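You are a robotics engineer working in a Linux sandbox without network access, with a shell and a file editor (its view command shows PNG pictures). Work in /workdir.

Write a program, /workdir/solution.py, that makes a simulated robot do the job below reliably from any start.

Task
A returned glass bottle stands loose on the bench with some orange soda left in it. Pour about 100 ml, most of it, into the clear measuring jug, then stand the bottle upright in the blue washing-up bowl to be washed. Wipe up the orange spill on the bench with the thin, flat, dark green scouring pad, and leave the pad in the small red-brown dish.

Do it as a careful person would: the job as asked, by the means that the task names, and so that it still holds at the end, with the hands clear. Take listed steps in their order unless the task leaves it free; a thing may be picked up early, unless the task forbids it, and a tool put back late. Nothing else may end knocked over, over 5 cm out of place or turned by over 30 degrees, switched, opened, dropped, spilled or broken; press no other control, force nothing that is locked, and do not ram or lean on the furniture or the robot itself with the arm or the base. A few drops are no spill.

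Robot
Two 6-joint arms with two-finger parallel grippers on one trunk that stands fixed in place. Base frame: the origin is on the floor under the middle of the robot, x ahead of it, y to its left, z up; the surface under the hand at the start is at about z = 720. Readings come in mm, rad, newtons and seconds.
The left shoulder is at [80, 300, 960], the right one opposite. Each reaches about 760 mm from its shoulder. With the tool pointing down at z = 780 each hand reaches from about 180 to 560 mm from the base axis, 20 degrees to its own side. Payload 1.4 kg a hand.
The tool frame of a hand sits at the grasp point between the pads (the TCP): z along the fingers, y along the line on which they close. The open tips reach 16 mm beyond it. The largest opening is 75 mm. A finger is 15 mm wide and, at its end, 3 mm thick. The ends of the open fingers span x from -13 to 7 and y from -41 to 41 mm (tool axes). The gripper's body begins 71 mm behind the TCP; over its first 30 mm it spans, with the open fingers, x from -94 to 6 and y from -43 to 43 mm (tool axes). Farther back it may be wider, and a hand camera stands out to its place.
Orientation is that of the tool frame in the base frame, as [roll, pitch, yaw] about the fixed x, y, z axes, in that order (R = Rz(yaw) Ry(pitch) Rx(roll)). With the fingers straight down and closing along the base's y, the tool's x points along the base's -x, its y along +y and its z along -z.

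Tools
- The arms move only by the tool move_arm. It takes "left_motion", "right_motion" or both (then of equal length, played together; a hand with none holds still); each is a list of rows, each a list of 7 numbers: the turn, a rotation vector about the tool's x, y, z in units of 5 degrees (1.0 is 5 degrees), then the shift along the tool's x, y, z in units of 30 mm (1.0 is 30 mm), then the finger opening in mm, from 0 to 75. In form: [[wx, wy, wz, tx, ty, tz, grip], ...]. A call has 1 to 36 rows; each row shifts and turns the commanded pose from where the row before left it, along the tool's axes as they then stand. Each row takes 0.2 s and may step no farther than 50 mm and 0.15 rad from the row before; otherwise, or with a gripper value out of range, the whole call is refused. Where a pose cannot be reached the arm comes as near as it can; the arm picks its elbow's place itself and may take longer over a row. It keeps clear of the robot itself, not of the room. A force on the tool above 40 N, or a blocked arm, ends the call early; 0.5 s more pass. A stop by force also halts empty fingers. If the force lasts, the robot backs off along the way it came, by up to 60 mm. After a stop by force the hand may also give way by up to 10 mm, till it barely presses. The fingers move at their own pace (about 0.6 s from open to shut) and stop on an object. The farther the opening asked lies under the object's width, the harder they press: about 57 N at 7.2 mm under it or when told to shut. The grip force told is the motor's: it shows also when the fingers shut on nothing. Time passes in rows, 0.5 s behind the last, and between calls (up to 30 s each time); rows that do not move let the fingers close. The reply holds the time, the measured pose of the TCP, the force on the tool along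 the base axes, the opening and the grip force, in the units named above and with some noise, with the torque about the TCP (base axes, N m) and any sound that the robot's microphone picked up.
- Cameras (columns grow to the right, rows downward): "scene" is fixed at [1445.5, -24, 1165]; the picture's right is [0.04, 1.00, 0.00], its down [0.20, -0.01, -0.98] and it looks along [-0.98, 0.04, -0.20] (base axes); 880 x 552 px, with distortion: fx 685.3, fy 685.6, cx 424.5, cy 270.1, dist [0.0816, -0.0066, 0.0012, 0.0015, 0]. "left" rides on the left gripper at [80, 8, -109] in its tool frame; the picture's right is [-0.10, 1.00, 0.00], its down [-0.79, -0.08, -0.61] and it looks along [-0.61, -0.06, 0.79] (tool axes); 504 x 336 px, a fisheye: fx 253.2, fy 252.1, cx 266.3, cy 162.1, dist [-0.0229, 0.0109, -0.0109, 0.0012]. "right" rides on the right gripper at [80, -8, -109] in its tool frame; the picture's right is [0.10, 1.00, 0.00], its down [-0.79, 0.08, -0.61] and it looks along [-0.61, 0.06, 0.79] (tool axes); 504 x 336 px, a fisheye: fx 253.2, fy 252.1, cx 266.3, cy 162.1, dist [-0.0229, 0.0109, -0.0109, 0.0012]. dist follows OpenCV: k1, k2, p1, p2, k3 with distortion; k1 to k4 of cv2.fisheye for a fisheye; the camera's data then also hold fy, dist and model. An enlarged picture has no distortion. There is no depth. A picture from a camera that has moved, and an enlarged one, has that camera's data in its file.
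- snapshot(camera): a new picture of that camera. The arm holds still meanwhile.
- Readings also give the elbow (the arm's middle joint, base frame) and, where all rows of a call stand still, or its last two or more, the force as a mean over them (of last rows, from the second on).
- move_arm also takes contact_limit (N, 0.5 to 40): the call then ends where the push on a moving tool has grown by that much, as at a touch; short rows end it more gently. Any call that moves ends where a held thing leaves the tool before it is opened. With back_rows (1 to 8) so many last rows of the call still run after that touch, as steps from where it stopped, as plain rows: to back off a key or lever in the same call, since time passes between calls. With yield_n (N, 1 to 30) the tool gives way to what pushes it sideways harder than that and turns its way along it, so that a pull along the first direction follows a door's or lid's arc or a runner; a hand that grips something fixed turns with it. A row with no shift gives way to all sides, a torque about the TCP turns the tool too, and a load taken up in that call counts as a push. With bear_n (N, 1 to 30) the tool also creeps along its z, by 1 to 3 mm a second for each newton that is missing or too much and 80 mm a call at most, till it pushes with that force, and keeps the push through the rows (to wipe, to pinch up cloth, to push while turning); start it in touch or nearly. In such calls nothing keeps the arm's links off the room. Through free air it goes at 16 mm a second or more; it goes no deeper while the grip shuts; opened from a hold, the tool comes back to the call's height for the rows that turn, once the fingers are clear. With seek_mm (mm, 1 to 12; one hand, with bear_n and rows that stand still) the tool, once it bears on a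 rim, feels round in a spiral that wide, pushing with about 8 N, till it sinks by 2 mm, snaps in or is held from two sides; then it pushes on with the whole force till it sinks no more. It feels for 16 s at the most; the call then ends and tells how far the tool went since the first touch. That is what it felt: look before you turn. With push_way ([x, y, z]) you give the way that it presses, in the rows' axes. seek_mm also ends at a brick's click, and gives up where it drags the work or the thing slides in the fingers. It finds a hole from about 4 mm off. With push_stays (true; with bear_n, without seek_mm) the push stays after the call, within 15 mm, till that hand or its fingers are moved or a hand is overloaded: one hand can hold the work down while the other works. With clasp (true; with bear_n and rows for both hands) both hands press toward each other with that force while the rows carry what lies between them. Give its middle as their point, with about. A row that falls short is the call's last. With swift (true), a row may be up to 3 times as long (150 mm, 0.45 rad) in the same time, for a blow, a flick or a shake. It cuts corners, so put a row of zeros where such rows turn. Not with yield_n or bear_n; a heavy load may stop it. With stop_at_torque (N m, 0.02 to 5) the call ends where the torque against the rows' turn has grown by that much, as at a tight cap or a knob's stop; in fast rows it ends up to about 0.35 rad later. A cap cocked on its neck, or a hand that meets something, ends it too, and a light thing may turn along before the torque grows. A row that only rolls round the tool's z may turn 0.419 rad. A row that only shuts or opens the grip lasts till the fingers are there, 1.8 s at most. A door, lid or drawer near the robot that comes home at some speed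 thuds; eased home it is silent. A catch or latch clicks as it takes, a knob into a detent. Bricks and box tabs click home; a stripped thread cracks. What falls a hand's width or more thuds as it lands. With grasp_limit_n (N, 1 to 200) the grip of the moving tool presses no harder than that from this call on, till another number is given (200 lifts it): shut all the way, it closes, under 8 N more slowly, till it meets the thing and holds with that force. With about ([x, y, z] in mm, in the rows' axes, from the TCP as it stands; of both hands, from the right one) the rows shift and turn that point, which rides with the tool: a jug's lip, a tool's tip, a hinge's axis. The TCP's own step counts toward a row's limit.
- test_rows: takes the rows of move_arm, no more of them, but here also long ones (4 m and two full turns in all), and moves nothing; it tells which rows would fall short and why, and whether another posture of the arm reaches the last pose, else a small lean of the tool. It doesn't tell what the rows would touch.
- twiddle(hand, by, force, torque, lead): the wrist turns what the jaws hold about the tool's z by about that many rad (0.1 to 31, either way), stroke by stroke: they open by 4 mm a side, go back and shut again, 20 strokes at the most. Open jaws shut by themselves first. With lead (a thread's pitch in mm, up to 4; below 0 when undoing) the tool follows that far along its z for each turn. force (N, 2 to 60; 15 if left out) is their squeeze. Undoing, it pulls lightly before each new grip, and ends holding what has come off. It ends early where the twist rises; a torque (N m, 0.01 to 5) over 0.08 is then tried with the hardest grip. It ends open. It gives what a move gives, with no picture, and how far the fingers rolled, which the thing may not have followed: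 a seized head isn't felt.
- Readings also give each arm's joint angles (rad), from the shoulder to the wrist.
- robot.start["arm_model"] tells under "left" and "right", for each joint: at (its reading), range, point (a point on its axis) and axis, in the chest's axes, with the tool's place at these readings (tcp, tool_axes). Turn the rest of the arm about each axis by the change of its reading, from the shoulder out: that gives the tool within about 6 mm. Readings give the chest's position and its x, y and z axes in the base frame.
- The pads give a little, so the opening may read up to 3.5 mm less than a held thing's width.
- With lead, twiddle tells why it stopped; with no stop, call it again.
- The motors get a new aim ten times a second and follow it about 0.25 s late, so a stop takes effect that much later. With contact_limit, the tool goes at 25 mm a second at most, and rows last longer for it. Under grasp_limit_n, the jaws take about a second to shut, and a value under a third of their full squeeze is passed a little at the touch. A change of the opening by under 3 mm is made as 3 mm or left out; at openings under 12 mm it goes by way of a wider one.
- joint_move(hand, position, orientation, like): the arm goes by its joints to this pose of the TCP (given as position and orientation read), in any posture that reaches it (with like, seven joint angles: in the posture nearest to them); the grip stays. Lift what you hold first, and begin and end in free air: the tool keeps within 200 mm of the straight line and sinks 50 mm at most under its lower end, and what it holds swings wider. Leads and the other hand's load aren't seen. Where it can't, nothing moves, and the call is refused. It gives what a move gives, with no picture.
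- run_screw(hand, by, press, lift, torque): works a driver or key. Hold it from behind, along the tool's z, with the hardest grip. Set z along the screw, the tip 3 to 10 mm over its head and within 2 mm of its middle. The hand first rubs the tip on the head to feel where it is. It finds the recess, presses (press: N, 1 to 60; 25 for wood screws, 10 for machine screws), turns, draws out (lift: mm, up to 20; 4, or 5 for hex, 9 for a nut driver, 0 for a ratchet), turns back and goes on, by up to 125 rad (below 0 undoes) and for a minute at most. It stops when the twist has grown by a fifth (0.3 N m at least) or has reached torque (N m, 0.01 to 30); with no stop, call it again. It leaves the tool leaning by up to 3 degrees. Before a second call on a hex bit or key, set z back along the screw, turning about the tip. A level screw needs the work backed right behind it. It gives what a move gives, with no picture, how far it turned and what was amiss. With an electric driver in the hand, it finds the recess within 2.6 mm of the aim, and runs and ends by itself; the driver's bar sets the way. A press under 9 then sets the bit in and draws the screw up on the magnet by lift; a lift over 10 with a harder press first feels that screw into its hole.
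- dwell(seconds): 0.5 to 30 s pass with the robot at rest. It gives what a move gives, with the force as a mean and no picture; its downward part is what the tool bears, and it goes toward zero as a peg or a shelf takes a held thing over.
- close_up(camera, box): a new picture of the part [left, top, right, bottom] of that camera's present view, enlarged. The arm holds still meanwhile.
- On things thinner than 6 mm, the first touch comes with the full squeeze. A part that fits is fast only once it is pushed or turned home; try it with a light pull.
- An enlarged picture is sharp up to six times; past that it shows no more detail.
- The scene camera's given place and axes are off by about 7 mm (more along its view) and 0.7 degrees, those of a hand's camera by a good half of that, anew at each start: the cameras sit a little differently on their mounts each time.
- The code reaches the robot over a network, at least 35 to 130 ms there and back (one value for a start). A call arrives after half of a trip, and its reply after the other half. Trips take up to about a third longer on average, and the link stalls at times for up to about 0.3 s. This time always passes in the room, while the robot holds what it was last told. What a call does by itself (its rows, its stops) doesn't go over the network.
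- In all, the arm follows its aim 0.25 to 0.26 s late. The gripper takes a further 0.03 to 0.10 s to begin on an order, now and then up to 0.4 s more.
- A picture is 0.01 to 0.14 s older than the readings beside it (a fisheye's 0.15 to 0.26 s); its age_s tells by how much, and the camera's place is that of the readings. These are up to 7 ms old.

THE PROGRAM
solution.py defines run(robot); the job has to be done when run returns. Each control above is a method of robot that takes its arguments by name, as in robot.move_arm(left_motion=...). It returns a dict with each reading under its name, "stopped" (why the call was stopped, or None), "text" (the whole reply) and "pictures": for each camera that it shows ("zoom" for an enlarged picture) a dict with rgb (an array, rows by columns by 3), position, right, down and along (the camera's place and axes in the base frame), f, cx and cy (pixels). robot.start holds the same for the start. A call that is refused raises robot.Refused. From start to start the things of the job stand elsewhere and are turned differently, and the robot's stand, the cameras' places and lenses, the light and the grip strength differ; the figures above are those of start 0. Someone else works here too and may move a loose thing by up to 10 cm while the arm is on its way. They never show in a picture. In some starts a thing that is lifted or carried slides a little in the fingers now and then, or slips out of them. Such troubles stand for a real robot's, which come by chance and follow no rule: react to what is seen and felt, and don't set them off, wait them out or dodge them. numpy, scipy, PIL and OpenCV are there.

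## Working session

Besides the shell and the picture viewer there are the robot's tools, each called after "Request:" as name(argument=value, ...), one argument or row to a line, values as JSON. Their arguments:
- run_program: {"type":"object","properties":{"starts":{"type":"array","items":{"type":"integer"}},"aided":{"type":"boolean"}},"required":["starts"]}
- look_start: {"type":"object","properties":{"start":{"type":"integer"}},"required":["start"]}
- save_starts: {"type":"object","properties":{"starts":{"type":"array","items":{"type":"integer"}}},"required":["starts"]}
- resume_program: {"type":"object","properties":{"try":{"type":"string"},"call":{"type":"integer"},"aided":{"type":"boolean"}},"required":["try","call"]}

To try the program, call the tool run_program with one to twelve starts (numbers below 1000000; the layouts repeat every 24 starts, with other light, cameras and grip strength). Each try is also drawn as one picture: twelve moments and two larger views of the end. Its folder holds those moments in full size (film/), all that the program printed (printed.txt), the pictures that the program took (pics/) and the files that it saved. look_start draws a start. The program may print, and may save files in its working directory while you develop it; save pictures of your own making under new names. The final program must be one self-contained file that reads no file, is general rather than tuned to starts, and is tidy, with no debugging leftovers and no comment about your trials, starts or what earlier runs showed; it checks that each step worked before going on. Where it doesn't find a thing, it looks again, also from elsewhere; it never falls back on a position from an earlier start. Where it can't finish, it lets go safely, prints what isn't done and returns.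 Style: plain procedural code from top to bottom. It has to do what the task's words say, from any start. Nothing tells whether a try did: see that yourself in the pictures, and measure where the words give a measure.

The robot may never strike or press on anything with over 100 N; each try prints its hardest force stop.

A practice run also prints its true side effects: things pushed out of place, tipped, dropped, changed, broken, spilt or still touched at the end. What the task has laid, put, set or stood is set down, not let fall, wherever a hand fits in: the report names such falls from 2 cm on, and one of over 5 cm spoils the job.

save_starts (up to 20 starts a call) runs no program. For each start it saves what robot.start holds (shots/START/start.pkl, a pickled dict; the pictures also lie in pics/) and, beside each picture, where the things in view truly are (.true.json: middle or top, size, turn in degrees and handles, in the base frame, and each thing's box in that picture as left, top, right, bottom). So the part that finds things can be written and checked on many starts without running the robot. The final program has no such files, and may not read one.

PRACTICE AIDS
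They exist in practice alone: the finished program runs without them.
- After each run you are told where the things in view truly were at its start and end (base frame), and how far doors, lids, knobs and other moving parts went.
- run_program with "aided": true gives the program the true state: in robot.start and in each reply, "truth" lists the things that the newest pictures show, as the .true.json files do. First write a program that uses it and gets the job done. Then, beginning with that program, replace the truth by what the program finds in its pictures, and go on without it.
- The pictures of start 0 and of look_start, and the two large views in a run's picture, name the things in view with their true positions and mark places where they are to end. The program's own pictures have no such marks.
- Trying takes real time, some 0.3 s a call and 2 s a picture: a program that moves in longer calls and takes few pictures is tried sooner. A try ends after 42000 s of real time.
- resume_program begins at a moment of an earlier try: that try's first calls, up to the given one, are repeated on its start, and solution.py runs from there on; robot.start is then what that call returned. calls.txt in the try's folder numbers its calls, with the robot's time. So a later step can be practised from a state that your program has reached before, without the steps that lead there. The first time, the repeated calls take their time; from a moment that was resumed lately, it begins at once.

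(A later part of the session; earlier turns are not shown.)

```bash
cd /workdir; cat src/camera.py src/things.py
```

```text
# ------------------------------------------------------------------ cameras

def project(picture, points):
    """Pixels of points given in the base frame."""
    d = np.asarray(points, float) - picture["position"]
    x, y, z = d @ picture["right"], d @ picture["down"], d @ picture["along"]
    if picture.get("model") == "fisheye":
        radius = np.hypot(x, y) + 1e-9
        angle = np.arctan2(radius, z)
        scale = angle * np.polyval([*picture["dist"][::-1], 1], np.minimum(angle, 1.3) ** 2) / radius
    else:
        scale = 1 / np.maximum(z, 1e-3)
    return np.stack([picture["f"] * x * scale + picture["cx"],
                     picture.get("fy", picture["f"]) * y * scale + picture["cy"]], -1)


def rays(picture, pixels):
    """Unit directions in the base frame of these pixels."""
    pixels = np.asarray(pixels, float)
    x = (pixels[..., 0] - picture["cx"]) / picture["f"]
    y = (pixels[..., 1] - picture["cy"]) / picture.get("fy", picture["f"])
    z = np.ones_like(x)
    if picture.get("model") == "fisheye":
        radius = angle = np.hypot(x, y) + 1e-9
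        for _ in range(6):
            angle = radius / np.polyval([*picture["dist"][::-1], 1], np.minimum(angle, 1.3) ** 2)
        x, y, z = x * np.sin(angle) / radius, y * np.sin(angle) / radius, np.cos(angle)
    d = x[..., None] * picture["right"] + y[..., None] * picture["down"] + z[..., None] * picture["along"]
    return d / np.linalg.norm(d, axis=-1, keepdims=True)


def on_level(picture, pixels, z):
    """Where the rays of these pixels meet the level plane at height z."""
    d = rays(picture, pixels)
    reach = (z - picture["position"][2]) / np.minimum(d[..., 2], -1e-3)
    return picture["position"] + reach[..., None] * d


def resample(view, image, points):
    """What an image of this view shows at these points of the base frame."""
    pixels = project(view, points).astype(np.float32)
    return cv2.remap(image, pixels[..., 0], pixels[..., 1], cv2.INTER_LINEAR)


def facing(view, point, span, size=240):
    """An upright pinhole view from the same place, centred on a point and span mm wide there."""
    distance = np.linalg.norm(point - view["position"])
    along = (point - view["position"]) / distance
    right = np.cross(along, UP) / np.hypot(along[0], along[1])
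    new = dict(position=view["position"], right=right, down=np.cross(along, right), along=along,
               f=size * distance / span, cx=size / 2, cy=size / 2)
    points = view["position"] + rays(new, np.indices((size, size)).T)
    new.update(rgb=resample(view, view["rgb"], points), free=resample(view, view["free"], points))
    return new


def silhouette(view, points):
    """Mask of the convex outline of these points."""
    mask = np.zeros(view["rgb"].shape[:2], np.uint8)
    pixels = np.clip(project(view, points), -2000, 2000)
    cv2.fillConvexPoly(mask, cv2.convexHull((pixels * 16).astype(np.int32)), 1, shift=4)
    return mask > 0


def grown(mask, pixels):
    disc = cv2.getStructuringElement(cv2.MORPH_ELLIPSE, (2 * pixels + 1, 2 * pixels + 1))
    return cv2.dilate(mask.astype(np.uint8), disc) > 0


def blobs(mask, least):
    """The connected parts of a mask with at least so many pixels, the largest first."""
    count, labels, stats, _ = cv2.connectedComponentsWithStats(mask.astype(np.uint8))
    areas = stats[:, cv2.CC_STAT_AREA]
    return [labels == k for k in 1 + np.argsort(-areas[1:]) if areas[k] >= least]


def pixels_of(mask):
    return np.argwhere(mask)[:, ::-1]


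def make_view(hand, picture):
    """A hand camera's picture with its true place and with what the gripper leaves free of it."""
    R, p = read_pose(hand)
    free = np.ones(picture["rgb"].shape[:2], bool)
    if picture.get("model") == "fisheye":
        rows, columns = np.indices(free.shape)
        free = (rows < 238) & (np.hypot(columns - picture["cx"], rows - picture["cy"]) < 245)
    for side in (-1, 1):
        finger = (FINGER + [0, opening(hand) / 2, 0]) * [1, side, 1]
        free &= ~silhouette(picture, p + finger @ R.T)
    if state[hand]["load"] is not None:
        free &= ~silhouette(picture, p + state[hand]["load"] @ R.T)
    view = dict(picture, hand=hand, tool=(R, p), free=free.astype(np.float32),
                rgb=np.clip(picture["rgb"] * state[hand]["balance"], 0, 255).astype(np.uint8),
                mount=(R.T @ Rotation.from_matrix(camera_axes(picture)).as_matrix(), R.T @ (picture["position"] - p)))
    place_view(view, state[hand]["error"])
    return view


def camera_axes(view):
    return np.column_stack([view["right"], view["down"], view["along"]])


def place_view(view, error):
    """Set a view's place for this error of the tool's reading: a turn in its own axes and a shift."""
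    R = view["tool"][0] @ turn(error[:3])
    view["position"] = view["tool"][1] + error[3:] + R @ view["mount"][1]
    view["right"], view["down"], view["along"] = (R @ view["mount"][0]).T
    view["error"] = error


def colours(view):
    """Hue (red at 0, from -30 to 150), saturation and brightness."""
    hue, saturation, brightness = cv2.split(cv2.cvtColor(cv2.GaussianBlur(view["rgb"], (3, 3), 0), cv2.COLOR_RGB2HSV))
    return (hue.astype(int) + 30) % 180 - 30, saturation, brightness


def coloured(view, hues, saturations):
    hue, saturation, _ = colours(view)
    return ((hue >= hues[0]) & (hue <= hues[1]) & (saturation >= saturations[0]) & (saturation <= saturations[1])
            & (view["free"] > 0.9))


def bench_grid(low, high, cell):
    x, y = np.meshgrid(np.arange(low[0], high[0], cell), np.arange(low[1], high[1], cell), indexing="ij")
    return np.dstack([x, y, np.full_like(x, BENCH, dtype=float)])


# -------------------------------------------------------------- calibration

def bench_marks(view):
    """Spots in the bench's worn top: their places, descriptors and rays in the camera's own axes."""
    grid = bench_grid((200, -520), (900, 330), 1.5)
    plain = ~grown(~coloured(view, (-30, 150), (0, 135)), 3)
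    offset = grid - view["position"]
    distance = np.linalg.norm(offset, axis=2)
    usable = ((resample(view, plain.astype(np.float32), grid) > 0.9) & (-offset[..., 2] > 0.25 * distance)
              & (offset @ view["along"] > 0.4 * distance))
    grey = cv2.cvtColor(resample(view, view["rgb"], grid), cv2.COLOR_RGB2GRAY)
    sift = cv2.SIFT_create(contrastThreshold=0.008)
    spots = {spot.pt: cv2.KeyPoint(*spot.pt, spot.size, 0, spot.response, spot.octave)
             for spot in sift.detect(grey, usable.astype(np.uint8)) if spot.size > 2.5}
    if len(spots) < 12:
        return None
    spots, looks = sift.compute(grey, list(spots.values()))
    places = grid[0, 0] + 1.5 * np.array([(spot.pt[1], spot.pt[0], 0) for spot in spots])
    return places, looks, (places - view["position"]) @ camera_axes(view)


def shared_marks(first, second):
    """The rays of both views to some spots that both show, or None."""
    if first["marks"] is None or second["marks"] is None:
        return None
    (places1, looks1, rays1), (places2, looks2, rays2) = first["marks"], second["marks"]
    unlike = cdist(looks1, looks2) + 1000 * (cdist(places1, places2) > 110)
    own, other = np.arange(len(places1)), unlike.argmin(1)
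    best = np.sort(unlike, axis=1)
    sure = (unlike.argmin(0)[other] == own) & (best[:, 0] < 0.85 * best[:, 1]) & (best[:, 0] < 330)
    own, other = own[sure], other[sure]
    if len(own) < 12:
        return None
    _, agree = cv2.findHomography(places1[own, :2], places2[other, :2], cv2.RANSAC, 3.0)
    if agree is None or agree.sum() < 12:
        return None
    chosen = np.flatnonzero(agree)[::int(np.ceil(agree.sum() / 40))]
    return rays1[own[chosen]], rays2[other[chosen]]


def disagreement(first, second, rays1, rays2):
    """By what angles the two views miss each other's spots on the bench."""
    d1, d2 = rays1 @ camera_axes(first).T, rays2 @ camera_axes(second).T
    d1 *= (BENCH - first["position"][2]) / np.minimum(d1[:, 2:], -1.0)
    d2 *= (BENCH - second["position"][2]) / np.minimum(d2[:, 2:], -1.0)
    gap = first["position"] + d1 - second["position"] - d2
    squares = [(d * d).sum(1, keepdims=True) for d in (d1, d2)]
    return np.ravel([(gap - d * (gap * d).sum(1, keepdims=True) / square) / np.sqrt(square)
                     for d, square in zip((d1, d2), squares)])


def calibrate(views, spread):
    """Place these views so that they agree about the bench's top, with each other and with the map.
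    The hands take over the errors found. Returns how many pairs of views there were to go by."""
    for view in views:
        view["marks"] = bench_marks(view)
    pairs = [(view, other, shared_marks(view, other))
             for k, view in enumerate(views) for other in state["map"] + views[:k]]
    pairs = [(view, other, *shared) for view, other, shared in pairs if shared]
    expected = np.array([view["error"] for view in views])

    def misfit(x):
        for view, error in zip(views, expected + x.reshape(-1, 6) * spread):
            place_view(view, error)
        return np.concatenate([x, *(np.arcsinh(disagreement(*pair) / MATCH_NOISE) for pair in pairs)])

    misfit(least_squares(misfit, np.zeros(expected.size), max_nfev=25).x)
    for view in views:
        state[view["hand"]]["error"] = view["error"]
    return len(pairs)

# ----------------------------------------------------------- finding things

def rounded_box(length, width, radius, height):
    """Points round a level rectangle with rounded corners; a circle where the radius allows no more."""
    angles = np.radians(np.arange(5, 360, 10))
    circle = np.column_stack([np.cos(angles), np.sin(angles)])
    flat = circle * radius + np.sign(circle) * [length / 2 - radius, width / 2 - radius]
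    return np.column_stack([flat, np.full(len(flat), height)])


@functools.lru_cache(maxsize=None)
def shape_of(name):
    return np.array([rounded_box(*level) for level in THINGS[name]["levels"]])


def placed(shape, pose):
    """The points of a shape that stands on the bench at pose = (x, y, yaw in degrees)."""
    return shape @ turn(UP * np.radians(pose[2])).T + at_height(pose, BENCH)


def outline(view, name, pose):
    """Mask of a thing that stands at this pose. Of the bottle it is the near side of the label."""
    rings = placed(shape_of(name), pose)
    mask = np.any([silhouette(view, np.vstack(pair)) for pair in zip(rings, rings[1:])], axis=0)
    return mask & ~silhouette(view, rings[-1]) if name == "bottle" else mask


def evidence_for(name, view):
    """Per pixel: 1 where it has the thing's colour, -1 where it can't be the thing, else 0."""
    gaps = THINGS[name].get("gaps", 0)
    own = ~grown(~grown(coloured(view, *THINGS[name]["colour"]), gaps), gaps)
    other = coloured(view, *THINGS[name].get("not", ((-30, 150), (0, 255))))
    return np.where(own, 1, -other.astype(int))


def fit_outline(name, view, guess):
    """Shift and turn a thing's outline till it covers its colour best. Returns its pose and a rating."""
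    shape = shape_of(name)
    middle = shape[[0, -1], 0, 2].mean()
    radius = np.linalg.norm(shape - middle * UP, axis=2).max()
    near = facing(view, at_height(guess, BENCH + middle), 3.6 * radius)
    evidence = evidence_for(name, near)
    is_round = np.ptp(shape[..., 0]) - np.ptp(shape[..., 1]) < 1
    moves = np.array([near["right"], np.cross(UP, near["right"]), UP * 60 / radius])[:2 if is_round else 3]

    def cover(pose):
        return evidence[outline(near, name, pose)].sum()

    def climb(pose, steps):
        for step in steps:
            for _ in range(8):
                best = max([pose, *(pose + step * moves), *(pose - step * moves)], key=cover)
                if best is pose:
                    break
                pose = best
        return pose

    rough = [climb(at_height(guess, yaw), (24, 12, 6)) for yaw in range(0, 1 if is_round else 180, 45)]
    pose = climb(max(rough, key=cover), (6, 3, 1.5, 0.7))
    inside = outline(near, name, pose)
    around = grown(inside, 10) & ~grown(inside, 3)
    shown = np.abs(evidence[inside]).mean() if inside.any() else 0
    if shown < THINGS[name]["shown"] or not evidence[around].any():
        return pose, 0
    return pose, evidence[inside].sum() / np.abs(evidence[inside]).sum() - (evidence[around] > 0).mean()


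def find(name, views, near=None):
    """The pose (x, y, yaw) of a thing on the bench, or None where no view shows it well."""
    height = BENCH + shape_of(name)[[0, -1], 0, 2].mean()
    best, best_rating = None, THINGS[name]["rating"]
    for view in views:
        patches = blobs(grown(~grown(~coloured(view, *THINGS[name]["colour"]), 1), 3), 150)[:6]
        guesses = [on_level(view, pixels_of(patch).mean(0), height) for patch in patches]
        for guess in guesses + ([] if near is None else [near]):
            if np.linalg.norm(guess[:2] - THINGS[name]["reach"][:2]) > THINGS[name]["reach"][2]:
                continue
            pose, rating = fit_outline(name, view, guess)
            state.setdefault("ratings", []).append((name, pose, rating))  # DEV
            if rating > best_rating and (near is None or np.linalg.norm((pose - near)[:2]) < 160):
                best, best_rating = pose, rating
    log_find(name, best, best_rating)  # DEV
    return best


def wet_cells(view, grid):
    """Per cell of a bench grid: 1 where the view shows soda, -1 where it shows something else, else 0."""
    free = view["free"].copy()
    for name in ("jug", "dish"):
        if state["places"].get(name) is not None:
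            free[grown(outline(view, name, state["places"][name]), 3)] = 0
    top = dict(rgb=resample(view, view["rgb"], grid), free=resample(view, free, grid))
    return np.where(coloured(top, *SODA_ON_BENCH), 1, -(top["free"] > 0.9).astype(int))


def find_spill(views):
    """Points of the largest patch of bench that most of these views show wet, or None."""
    grid = bench_grid((250, -400), (760, 200), CELL)
    cells = np.array([wet_cells(view, grid) for view in views])
    patches = blobs(grown(((cells > 0).sum(0) >= 2) & (cells.sum(0) >= 0), 2), 200)
    return grid[~grown(~patches[0], 2)] if patches else None


def soda_left(view, spill):
    """Points in and round the spill that this view shows wet, and the share of them that it shows at all."""
    grid = bench_grid(spill.min(0) - 40, spill.max(0) + 40, CELL)
    cells = wet_cells(view, grid)
    near = cdist(grid.reshape(-1, 3), spill[::5]).min(1).reshape(cells.shape) < 35
    patches = blobs((cells > 0) & near, 8)
    return grid[np.any(patches, axis=0)] if patches else np.empty((0, 3)), (cells[near] != 0).mean()


def soda_in_jug(view, jug):
    """Millilitres in the jug, by the height of the orange band on its near wall."""
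    foot, row = at_height(jug, BENCH), 0.25
    offset = view["position"] - foot
    round_wall = [heading(np.degrees(np.arctan2(offset[1], offset[0])) + angle) for angle in range(-34, 35, 2)]
    wall = foot + JUG_RADIUS * np.array(round_wall) + np.arange(-8, 110, row)[:, None, None] * UP
    strip = dict(rgb=resample(view, view["rgb"], wall), free=resample(view, view["free"], wall))
    orange = ~grown(~coloured(strip, *SODA_IN_JUG)[:100], 2)
    floors = orange.argmax(0) - 2
    columns = np.flatnonzero(orange.any(0) & (np.abs(floors - np.median(floors)) < 10))
    if len(columns) < 20:
        return 0.0
    shades = cv2.cvtColor(strip["rgb"], cv2.COLOR_RGB2LAB).astype(float)
    profile = np.median([shades[floors[k] + 3:floors[k] + 360, k] for k in columns], axis=0)

    # Upward from the floor come the band, the soda's surface and the empty wall, each of one shade.
    sums = np.cumsum(profile, axis=0)
    band, slack = np.meshgrid(np.arange(1, 110), np.arange(-14, 15))
    chord = 1.9 * JUG_RADIUS
    slope = (offset[2] - JUG_FLOOR - band * row) / (apart(offset, (0, 0)) - JUG_RADIUS + chord)
    surface = band + np.maximum(slack + (chord * slope / row).astype(int), 1)
    edges = [0 * band, band, surface, 0 * band + int(np.median(surface)) + 80]
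    edges = [np.minimum(edge, len(sums) - 4 + k) for k, edge in enumerate(edges)]
    fit = sum(((sums[high] - sums[low]) ** 2).sum(-1) / (high - low) for low, high in zip(edges, edges[1:]))
    return np.pi * JUG_RADIUS ** 2 * (band.flat[fit.argmax()] + 3.5) * row / 1000


# ------------------------------------------------------------------ looking

def snapshot(hand):
    reply = state["robot"].snapshot(camera=hand)
    keep(reply, hand)  # DEV
    return make_view(hand, reply["pictures"][hand])


def look(hand):
    """A new view, placed by the bench's marks; this also tells the hand where it truly is."""
    view = snapshot(hand)
    pairs = calibrate([view], LATER_SPREAD)
    dlog("   look", hand, pairs, np.degrees(view["error"][:3]), view["error"][3:])  # DEV
    return view


def survey():
    """Look over the bench with both hands, make the map that later views are placed by and find the things."""
    views = []
    for hand, stations in SURVEY.items():
        state[hand]["balance"] = 1.0
        own = [snapshot(hand)]
        withdraw(hand, back=0)
        for station in stations:
            go_to_station(hand, *station)
            own.append(snapshot(hand))
        bench = np.vstack([view["rgb"][coloured(view, (4, 24), (40, 140))] for view in own])
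        require(len(bench) > 1000, "the bench can't be seen")
        gains = BENCH_COLOUR / np.median(bench, axis=0)
        state[hand]["balance"] = gains / gains.max()
        for view in own:
            view["rgb"] = (view["rgb"] * state[hand]["balance"]).astype(np.uint8)
        views += own
    pairs = calibrate(views, FIRST_SPREAD)
    dlog("survey", pairs, *[np.r_[np.degrees(state[h]["error"][:3]), state[h]["error"][3:]] for h in SURVEY])  # DEV
    state["map"] = views
    for name in THINGS:
        state["places"][name] = find(name, views)
    state["places"]["spill"] = find_spill(views)
    dev_survey()  # DEV


def place_of(name):
    """Where a thing was last seen. One that was missed is looked for from all round."""
    if state["places"][name] is not None:
        return state["places"][name]
    hand, views = hand_for(name), []
    withdraw(hand)
    for station in SURVEY[hand] + MORE_STATIONS[hand]:
        go_to_station(hand, *station)
        views.append(look(hand))
        state["places"][name] = find_spill(views) if name == "spill" else find(name, views[-1:])
        if state["places"][name] is not None:
            return state["places"][name]
    raise RuntimeError(f"the {name} is nowhere to be seen")


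def hand_for(name):
    """The hand whose camera looks for a thing; one that holds something sees little."""
    return "left" if name == "bottle" or state["right"]["load"] is not None else "right"


def still_there(name, view, within):
    """Find a thing anew. Returns whether it is so near to where it was last seen."""
    before = state["places"][name]
    now = state["places"][name] = find(name, [view], before)
    return now is not None and apart(now, before) < within


def close_in(name, stations):
    """Near a thing station by station, with a look at each; begin anew where it has been moved."""
    hand = hand_for(name)
    for _ in range(5):
        passed = []
        for pitch, back, height, *azimuth in stations:
            pose = first_in_reach(hand, [aim(hand, place_of(name), pitch + more, back, height + 3 * max(more, 0), *azimuth)
                                         for more in (0, 4, -4, 8, -8, 12, -12, 16)])
            move(hand, [pose], rest=2)
            if not still_there(name, look(hand), 20):
                move(hand, passed[::-1])
                break
            passed.append(pose)
        else:
            return place_of(name)
    raise RuntimeError(f"the {name} can't be made out from near")
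```

```bash
cd /workdir; cat brief.sh last.sh; cat dev/lib.py; ls runs; ls runs/019_start2
```

```text
#!/bin/bash
# brief.sh dir [from-pattern] : log without plain moves and looks
awk -v p="${2:-=====}" 'f||$0~p{f=1;print}' $1/dev.txt | grep -vE "pic v|^t=.*[^]] *\[?[0-9. ,-]*\]? tilt [0-9]+ yaw [-0-9.]+ *$|^   look" | grep -vE "^t=" | sed -E 's/ +/ /g; s/\.0\b//g; s/foot.top//; s/(\.[0-9])[0-9]/\1/g' | cut -c1-${3:-130}
#!/bin/bash
# show dev log of the newest run (or given dir), shortened
d=${1:-$(ls -d /workdir/runs/* | sort -V | tail -1)}; echo $d
grep -v "pic v" $d/dev.txt | sed -E 's/ gf=[0-9.]+//; s/ +/ /g' | cut -c1-${2:-260}
import pickle,json,glob,sys,os
exec(open('/workdir/src/head.py').read()); exec(open('/workdir/src/arm.py').read()); exec(open('/workdir/src/camera.py').read())
np.set_printoptions(precision=1,suppress=True,linewidth=190)
def moved(pic,w,t):
    T=turn(w); return {**pic,'position':np.array(pic['position'])+t,**{k:T@np.array(pic[k]) for k in('right','down','along')}}
def ring(c,r,z,n=36):
    a=np.linspace(0,2*np.pi,n,endpoint=False); return np.c_[c[0]+r*np.cos(a),c[1]+r*np.sin(a),np.full(n,z)]
def rrect(c,yaw,L,W,r,z,n=10):
    out=[]
    for k,(sx,sy) in enumerate([(1,1),(-1,1),(-1,-1),(1,-1)]):
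        a=np.linspace(0,np.pi/2,n)+k*np.pi/2
        out.append(np.c_[sx*(L/2-r)+r*np.cos(a),sy*(W/2-r)+r*np.sin(a)])
    p=np.vstack(out); return at_height(c,z)+p[:,:1]*heading(yaw)+p[:,1:]*heading(yaw+90)
def load_run(d,pat='v*.pkl'):
    out=[]
    for f in sorted(glob.glob(d+'/'+pat)):
        r=pickle.load(open(f,'rb')); cam,pic=list(r['pictures'].items())[0]
        name=os.path.basename(f)[:-4]; hand='left' if 'left' in name else 'right' if 'right' in name else 'scene'
        out.append(dict(name=name,hand=hand,pic=pic,r=r))
    return out
class Fake:
    def __init__(s,n): s.start=pickle.load(open(f'/workdir/shots/{n}/start.pkl','rb'))
def setup_start(n): set_up(Fake(n))
def things(n):
    T={}
    for f in glob.glob(f'/workdir/shots/{n}/pics/*.true.json'):
        for t in json.load(open(f))['things']: T[t['name']]=t
    return T
def jug_axis(t):
    a=np.radians(t['yaw']); return np.r_[np.array(t['centre'][:2])-18.5*np.array([np.cos(a),np.sin(a)]),720.]
sys.path.insert(0,'/workdir/dev'); from mont import mont

def dlog(*a): pass
def log_find(*a): pass
def keep(*a): pass
003_start21
004_start21
005_start21
006_start21
007_start21
008_start1
009_start21
010_start21
011_start21
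012_start21
013_start21
014_start21
015_start0
015_start1
015_start14
015_start23
015_start3
015_start8
016_start0
017_start2
017_start3
018_start3
019_start1
019_start2
calls.txt
dev.txt
film
film.png
pics
printed.txt
solution.py
v001_left.pkl
v002_left.pkl
v003_left.pkl
v004_left.pkl
v005_right.pkl
v006_right.pkl
v007_right.pkl
v008_right.pkl
v009_left.pkl
v010_left.pkl
v011_right.pkl
v012_right.pkl
v013_left.pkl
v014_zscene_ready.pkl
v015_left.pkl
v016_left.pkl
v017_left.pkl
v018_right.pkl
v019_right.pkl
v020_left.pkl
v021_left.pkl
v022_right.pkl
v023_right.pkl
v024_left.pkl
v025_left.pkl
v026_zleft_spill.pkl
v027_right.pkl
v028_left.pkl
v029_left.pkl
v030_left.pkl
v031_left.pkl
v032_left.pkl
v033_left.pkl
v034_left.pkl
v035_left.pkl
v036_right.pkl
v037_left.pkl
v038_left.pkl
v039_left.pkl
v040_left.pkl
v041_left.pkl
v042_left.pkl
v043_left.pkl
v044_left.pkl
v045_right.pkl
v046_left.pkl
v047_left.pkl
v048_left.pkl
v049_left.pkl
v050_left.pkl
v051_left.pkl
v052_left.pkl
v053_left.pkl
v054_right.pkl
v055_left.pkl
v056_left.pkl
v057_left.pkl
v058_left.pkl
v059_left.pkl
v060_left.pkl
v061_left.pkl
```

```bash
cd /workdir; ./brief.sh runs/019_start2 "===== put_bottle" 150; echo; ./brief.sh runs/019_start1 "===== put_bottle" 150 | head -40; cat dev/mont.py
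```

```text
===== put_bottle_in_bowl 76.8
 find bottle [501.0 114.5 0. ] 0.3 true [498. 117.] -131
 find bottle [502.0 113.9 0. ] 0.7 true [498. 117.] -131
 BOTTLE lifted [497, 118, 882] tilt 1  [767, 996] in tool [67.2 1.0 37.1]
 BOTTLE before rim [560, 205, 1009] tilt 0  [895, 1123] in tool [68.9 -0.1 39.7]
 find bowl [815.1 160.9 132.5 ] 0.8 true [806. 170.] -45
 BOTTLE over bowl [666, 189, 995] tilt 0  [881, 1110] in tool [69.4 -0.4 41.3 ]
 find bowl [815.1 169.4 141.6] 0.8 true [806. 170.] -45
 BOTTLE over floor [721, 182, 843] tilt 2  [728, 958] in tool [70.7 2.9 41.4]
 BOTTLE on floor [729, 180, 838] tilt 0  [724, 952] in tool [67.7 2.8 39.6]
 BOTTLE let go [729, 180, 838] tilt 0  [724, 952] in tool [51.4 3.1 38.7]
 seal 0.0873263888888889
 BOTTLE end [729, 180, 838] tilt 0  [724, 952] in tool [-45.2 4.2 278.3]
===== wipe_spill 121.2
 find dish [ 408.7 -306.3 -31.6] 0.5 true [ 408. -301.] 146
 spill 5156 [ 484.1 -130.1 720. ] now 5108 [ 483.5 -130.9 720. ]
 find pad [ 688.4 -250.9 36.5] 0.9 true [ 689. -245.] None
 find pad [ 688.8 -250.0 216.1] 0.9 true [ 689. -245.] None
 pad held 3.4
 wet 0 1
===== put_pad_in_dish 176.4
 find dish None 0.5 true [ 408. -301.] 146
 find dish None 0.5 true [ 408. -301.] 146
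 find dish None 0.5 true [ 408. -301.] 146
 find dish None 0.5 true [ 408. -301.] 146
 find dish None 0.5 true [ 408. -301.] 146
 find dish None 0.5 true [ 408. -301.] 146
 find dish None 0.5 true [ 408. -301.] 146
TROUBLE put_pad_in_dish the dish is nowhere to be seen
===== put_pad_in_dish 207.8
 find dish [ 411.5 -304.7 -37.9] 0.6 true [ 408. -301.] 146
 find dish None 0.5 true [ 408. -301.] 146
 find dish None 0.5 true [ 408. -301.] 146
 find dish None 0.5 true [ 408. -301.] 146
 find dish None 0.5 true [ 408. -301.] 146
 find dish None 0.5 true [ 408. -301.] 146
 find dish None 0.5 true [ 408. -301.] 146
 find dish None 0.5 true [ 408. -301.] 146
TROUBLE put_pad_in_dish the dish is nowhere to be seen
===== put_pad_in_dish 240.2
 find dish [ 410.6 -305.8 -36.9] 0.6 true [ 408. -301.] 146
 find dish None 0.5 true [ 408. -301.] 146
 find dish None 0.5 true [ 408. -301.] 146
 find dish None 0.5 true [ 408. -301.] 146
 find dish None 0.5 true [ 408. -301.] 146
 find dish None 0.5 true [ 408. -301.] 146
 find dish None 0.5 true [ 408. -301.] 146
 find dish None 0.5 true [ 408. -301.] 146
TROUBLE put_pad_in_dish the dish is nowhere to be seen
===== put_pad_in_dish 272.5
 find dish [ 411.2 -304.0 142.9] 0.6 true [ 408. -301.] 146
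 find dish None 0.5 true [ 408. -301.] 146
 find dish None 0.5 true [ 408. -301.] 146
 find dish None 0.5 true [ 408. -301.] 146
 find dish None 0.5 true [ 408. -301.] 146
 find dish None 0.5 true [ 408. -301.] 146
 find dish None 0.5 true [ 408. -301.] 146
 find dish None 0.5 true [ 408. -301.] 146
TROUBLE put_pad_in_dish the dish is nowhere to be seen

===== put_bottle_in_bowl 100.8
 find bottle [473.1 245.9 0. ] 0.8 true [471. 241.] -10
 find bottle [473.7 245.8 0. ] 0.8 true [471. 241.] -10
 BOTTLE lifted [471, 250, 885] tilt 2  [770, 1001] in tool [66.0 0.0 38.5]
 BOTTLE before rim [561, 314, 1018] tilt 2  [902, 1133] in tool [64.6 2.3 37.5]
 find bowl [815.6 317.9 127.9] 0.8 true [806. 311.] -45
 BOTTLE over bowl [668, 323, 1012] tilt 3  [896, 1127] in tool [65.2 4.2 39.1]
 find bowl [812.5 322.9 131.6] 0.8 true [806. 311.] -45
 BOTTLE over floor [725, 325, 858] tilt 3  [742, 974] in tool [66.9 8.8 38.8]
 BOTTLE on floor [729, 325, 839] tilt 2  [724, 954] in tool [66.8 9.6 37.3]
 BOTTLE let go [727, 321, 838] tilt 0  [724, 952] in tool [63.2 6.9 38.3]
 seal 0.0734375
 BOTTLE end [727, 321, 838] tilt 0  [724, 952] in tool [-45.1 -3.6 278.3 ]
TROUBLE put_bottle_in_bowl the bottle doesn't stand upright in the bowl
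===== put_bottle_in_bowl 149.6
 find bottle None 0.3 true [727. 321.] -2
 find bottle None 0.3 true [727. 321.] -2
 find bottle None 0.3 true [727. 321.] -2
 find bottle None 0.3 true [727. 321.] -2
 find bottle None 0.3 true [727. 321.] -2
 find bottle None 0.3 true [727. 321.] -2
 find bottle None 0.3 true [727. 321.] -2
TROUBLE put_bottle_in_bowl the bottle is nowhere to be seen
===== put_bottle_in_bowl 180.4
 find bottle None 0.3 true [727. 321.] -2
 find bottle None 0.3 true [727. 321.] -2
 find bottle None 0.3 true [727. 321.] -2
 find bottle None 0.3 true [727. 321.] -2
 find bottle None 0.3 true [727. 321.] -2
 find bottle None 0.3 true [727. 321.] -2
TROUBLE put_bottle_in_bowl the bottle is nowhere to be seen
===== put_bottle_in_bowl 207.6
 find bottle None 0.3 true [727. 321.] -2
 find bottle None 0.3 true [727. 321.] -2
 find bottle None 0.3 true [727. 321.] -2
 find bottle None 0.3 true [727. 321.] -2
 find bottle None 0.3 true [727. 321.] -2
 find bottle None 0.3 true [727. 321.] -2
TROUBLE put_bottle_in_bowl the bottle is nowhere to be seen
import sys,pickle,glob,cv2,numpy as np,os
def load(f):
    if f.endswith('.pkl'):
        r=pickle.load(open(f,'rb')); p=list(r['pictures'].values())[0] if 'pictures' in r else r
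        return np.ascontiguousarray(p['rgb'][...,::-1])
    return cv2.imread(f)
def mont(ims,names=None,cols=3,w=504,out='/workdir/dev/m.png'):
    rows=[]
    ims=[cv2.resize(i,(w,int(i.shape[0]*w/i.shape[1])),interpolation=cv2.INTER_AREA if i.shape[1]>w else cv2.INTER_CUBIC) for i in ims]
    if names:
        for i,n in zip(ims,names): cv2.putText(i,n,(4,14),0,0.45,(0,255,255),1)
    for k in range(0,len(ims),cols):
        rr=ims[k:k+cols]; h=max(i.shape[0] for i in rr)
        row=np.zeros((h,w*cols,3),np.uint8)
        for n,i in enumerate(rr): row[:i.shape[0],n*w:n*w+w]=i
        rows.append(row)
    cv2.imwrite(out,np.vstack(rows))
if __name__=='__main__':
    cols,w=int(sys.argv[1]),int(sys.argv[2]); fs=sys.argv[3:]
    mont([load(f) for f in fs],[os.path.basename(os.path.dirname(f))[-10:]+'/'+os.path.basename(f)[:-4] for f in fs],cols,w)
```

```bash
cd /workdir; python3 dev/mont.py 3 504 runs/019_start2/v024_left.pkl runs/019_start2/v025_left.pkl runs/019_start2/v026_zleft_spill.pkl runs/019_start2/v027_right.pkl runs/019_start2/v028_left.pkl runs/019_start2/v021_left.pkl
```

```text
(no output)
```

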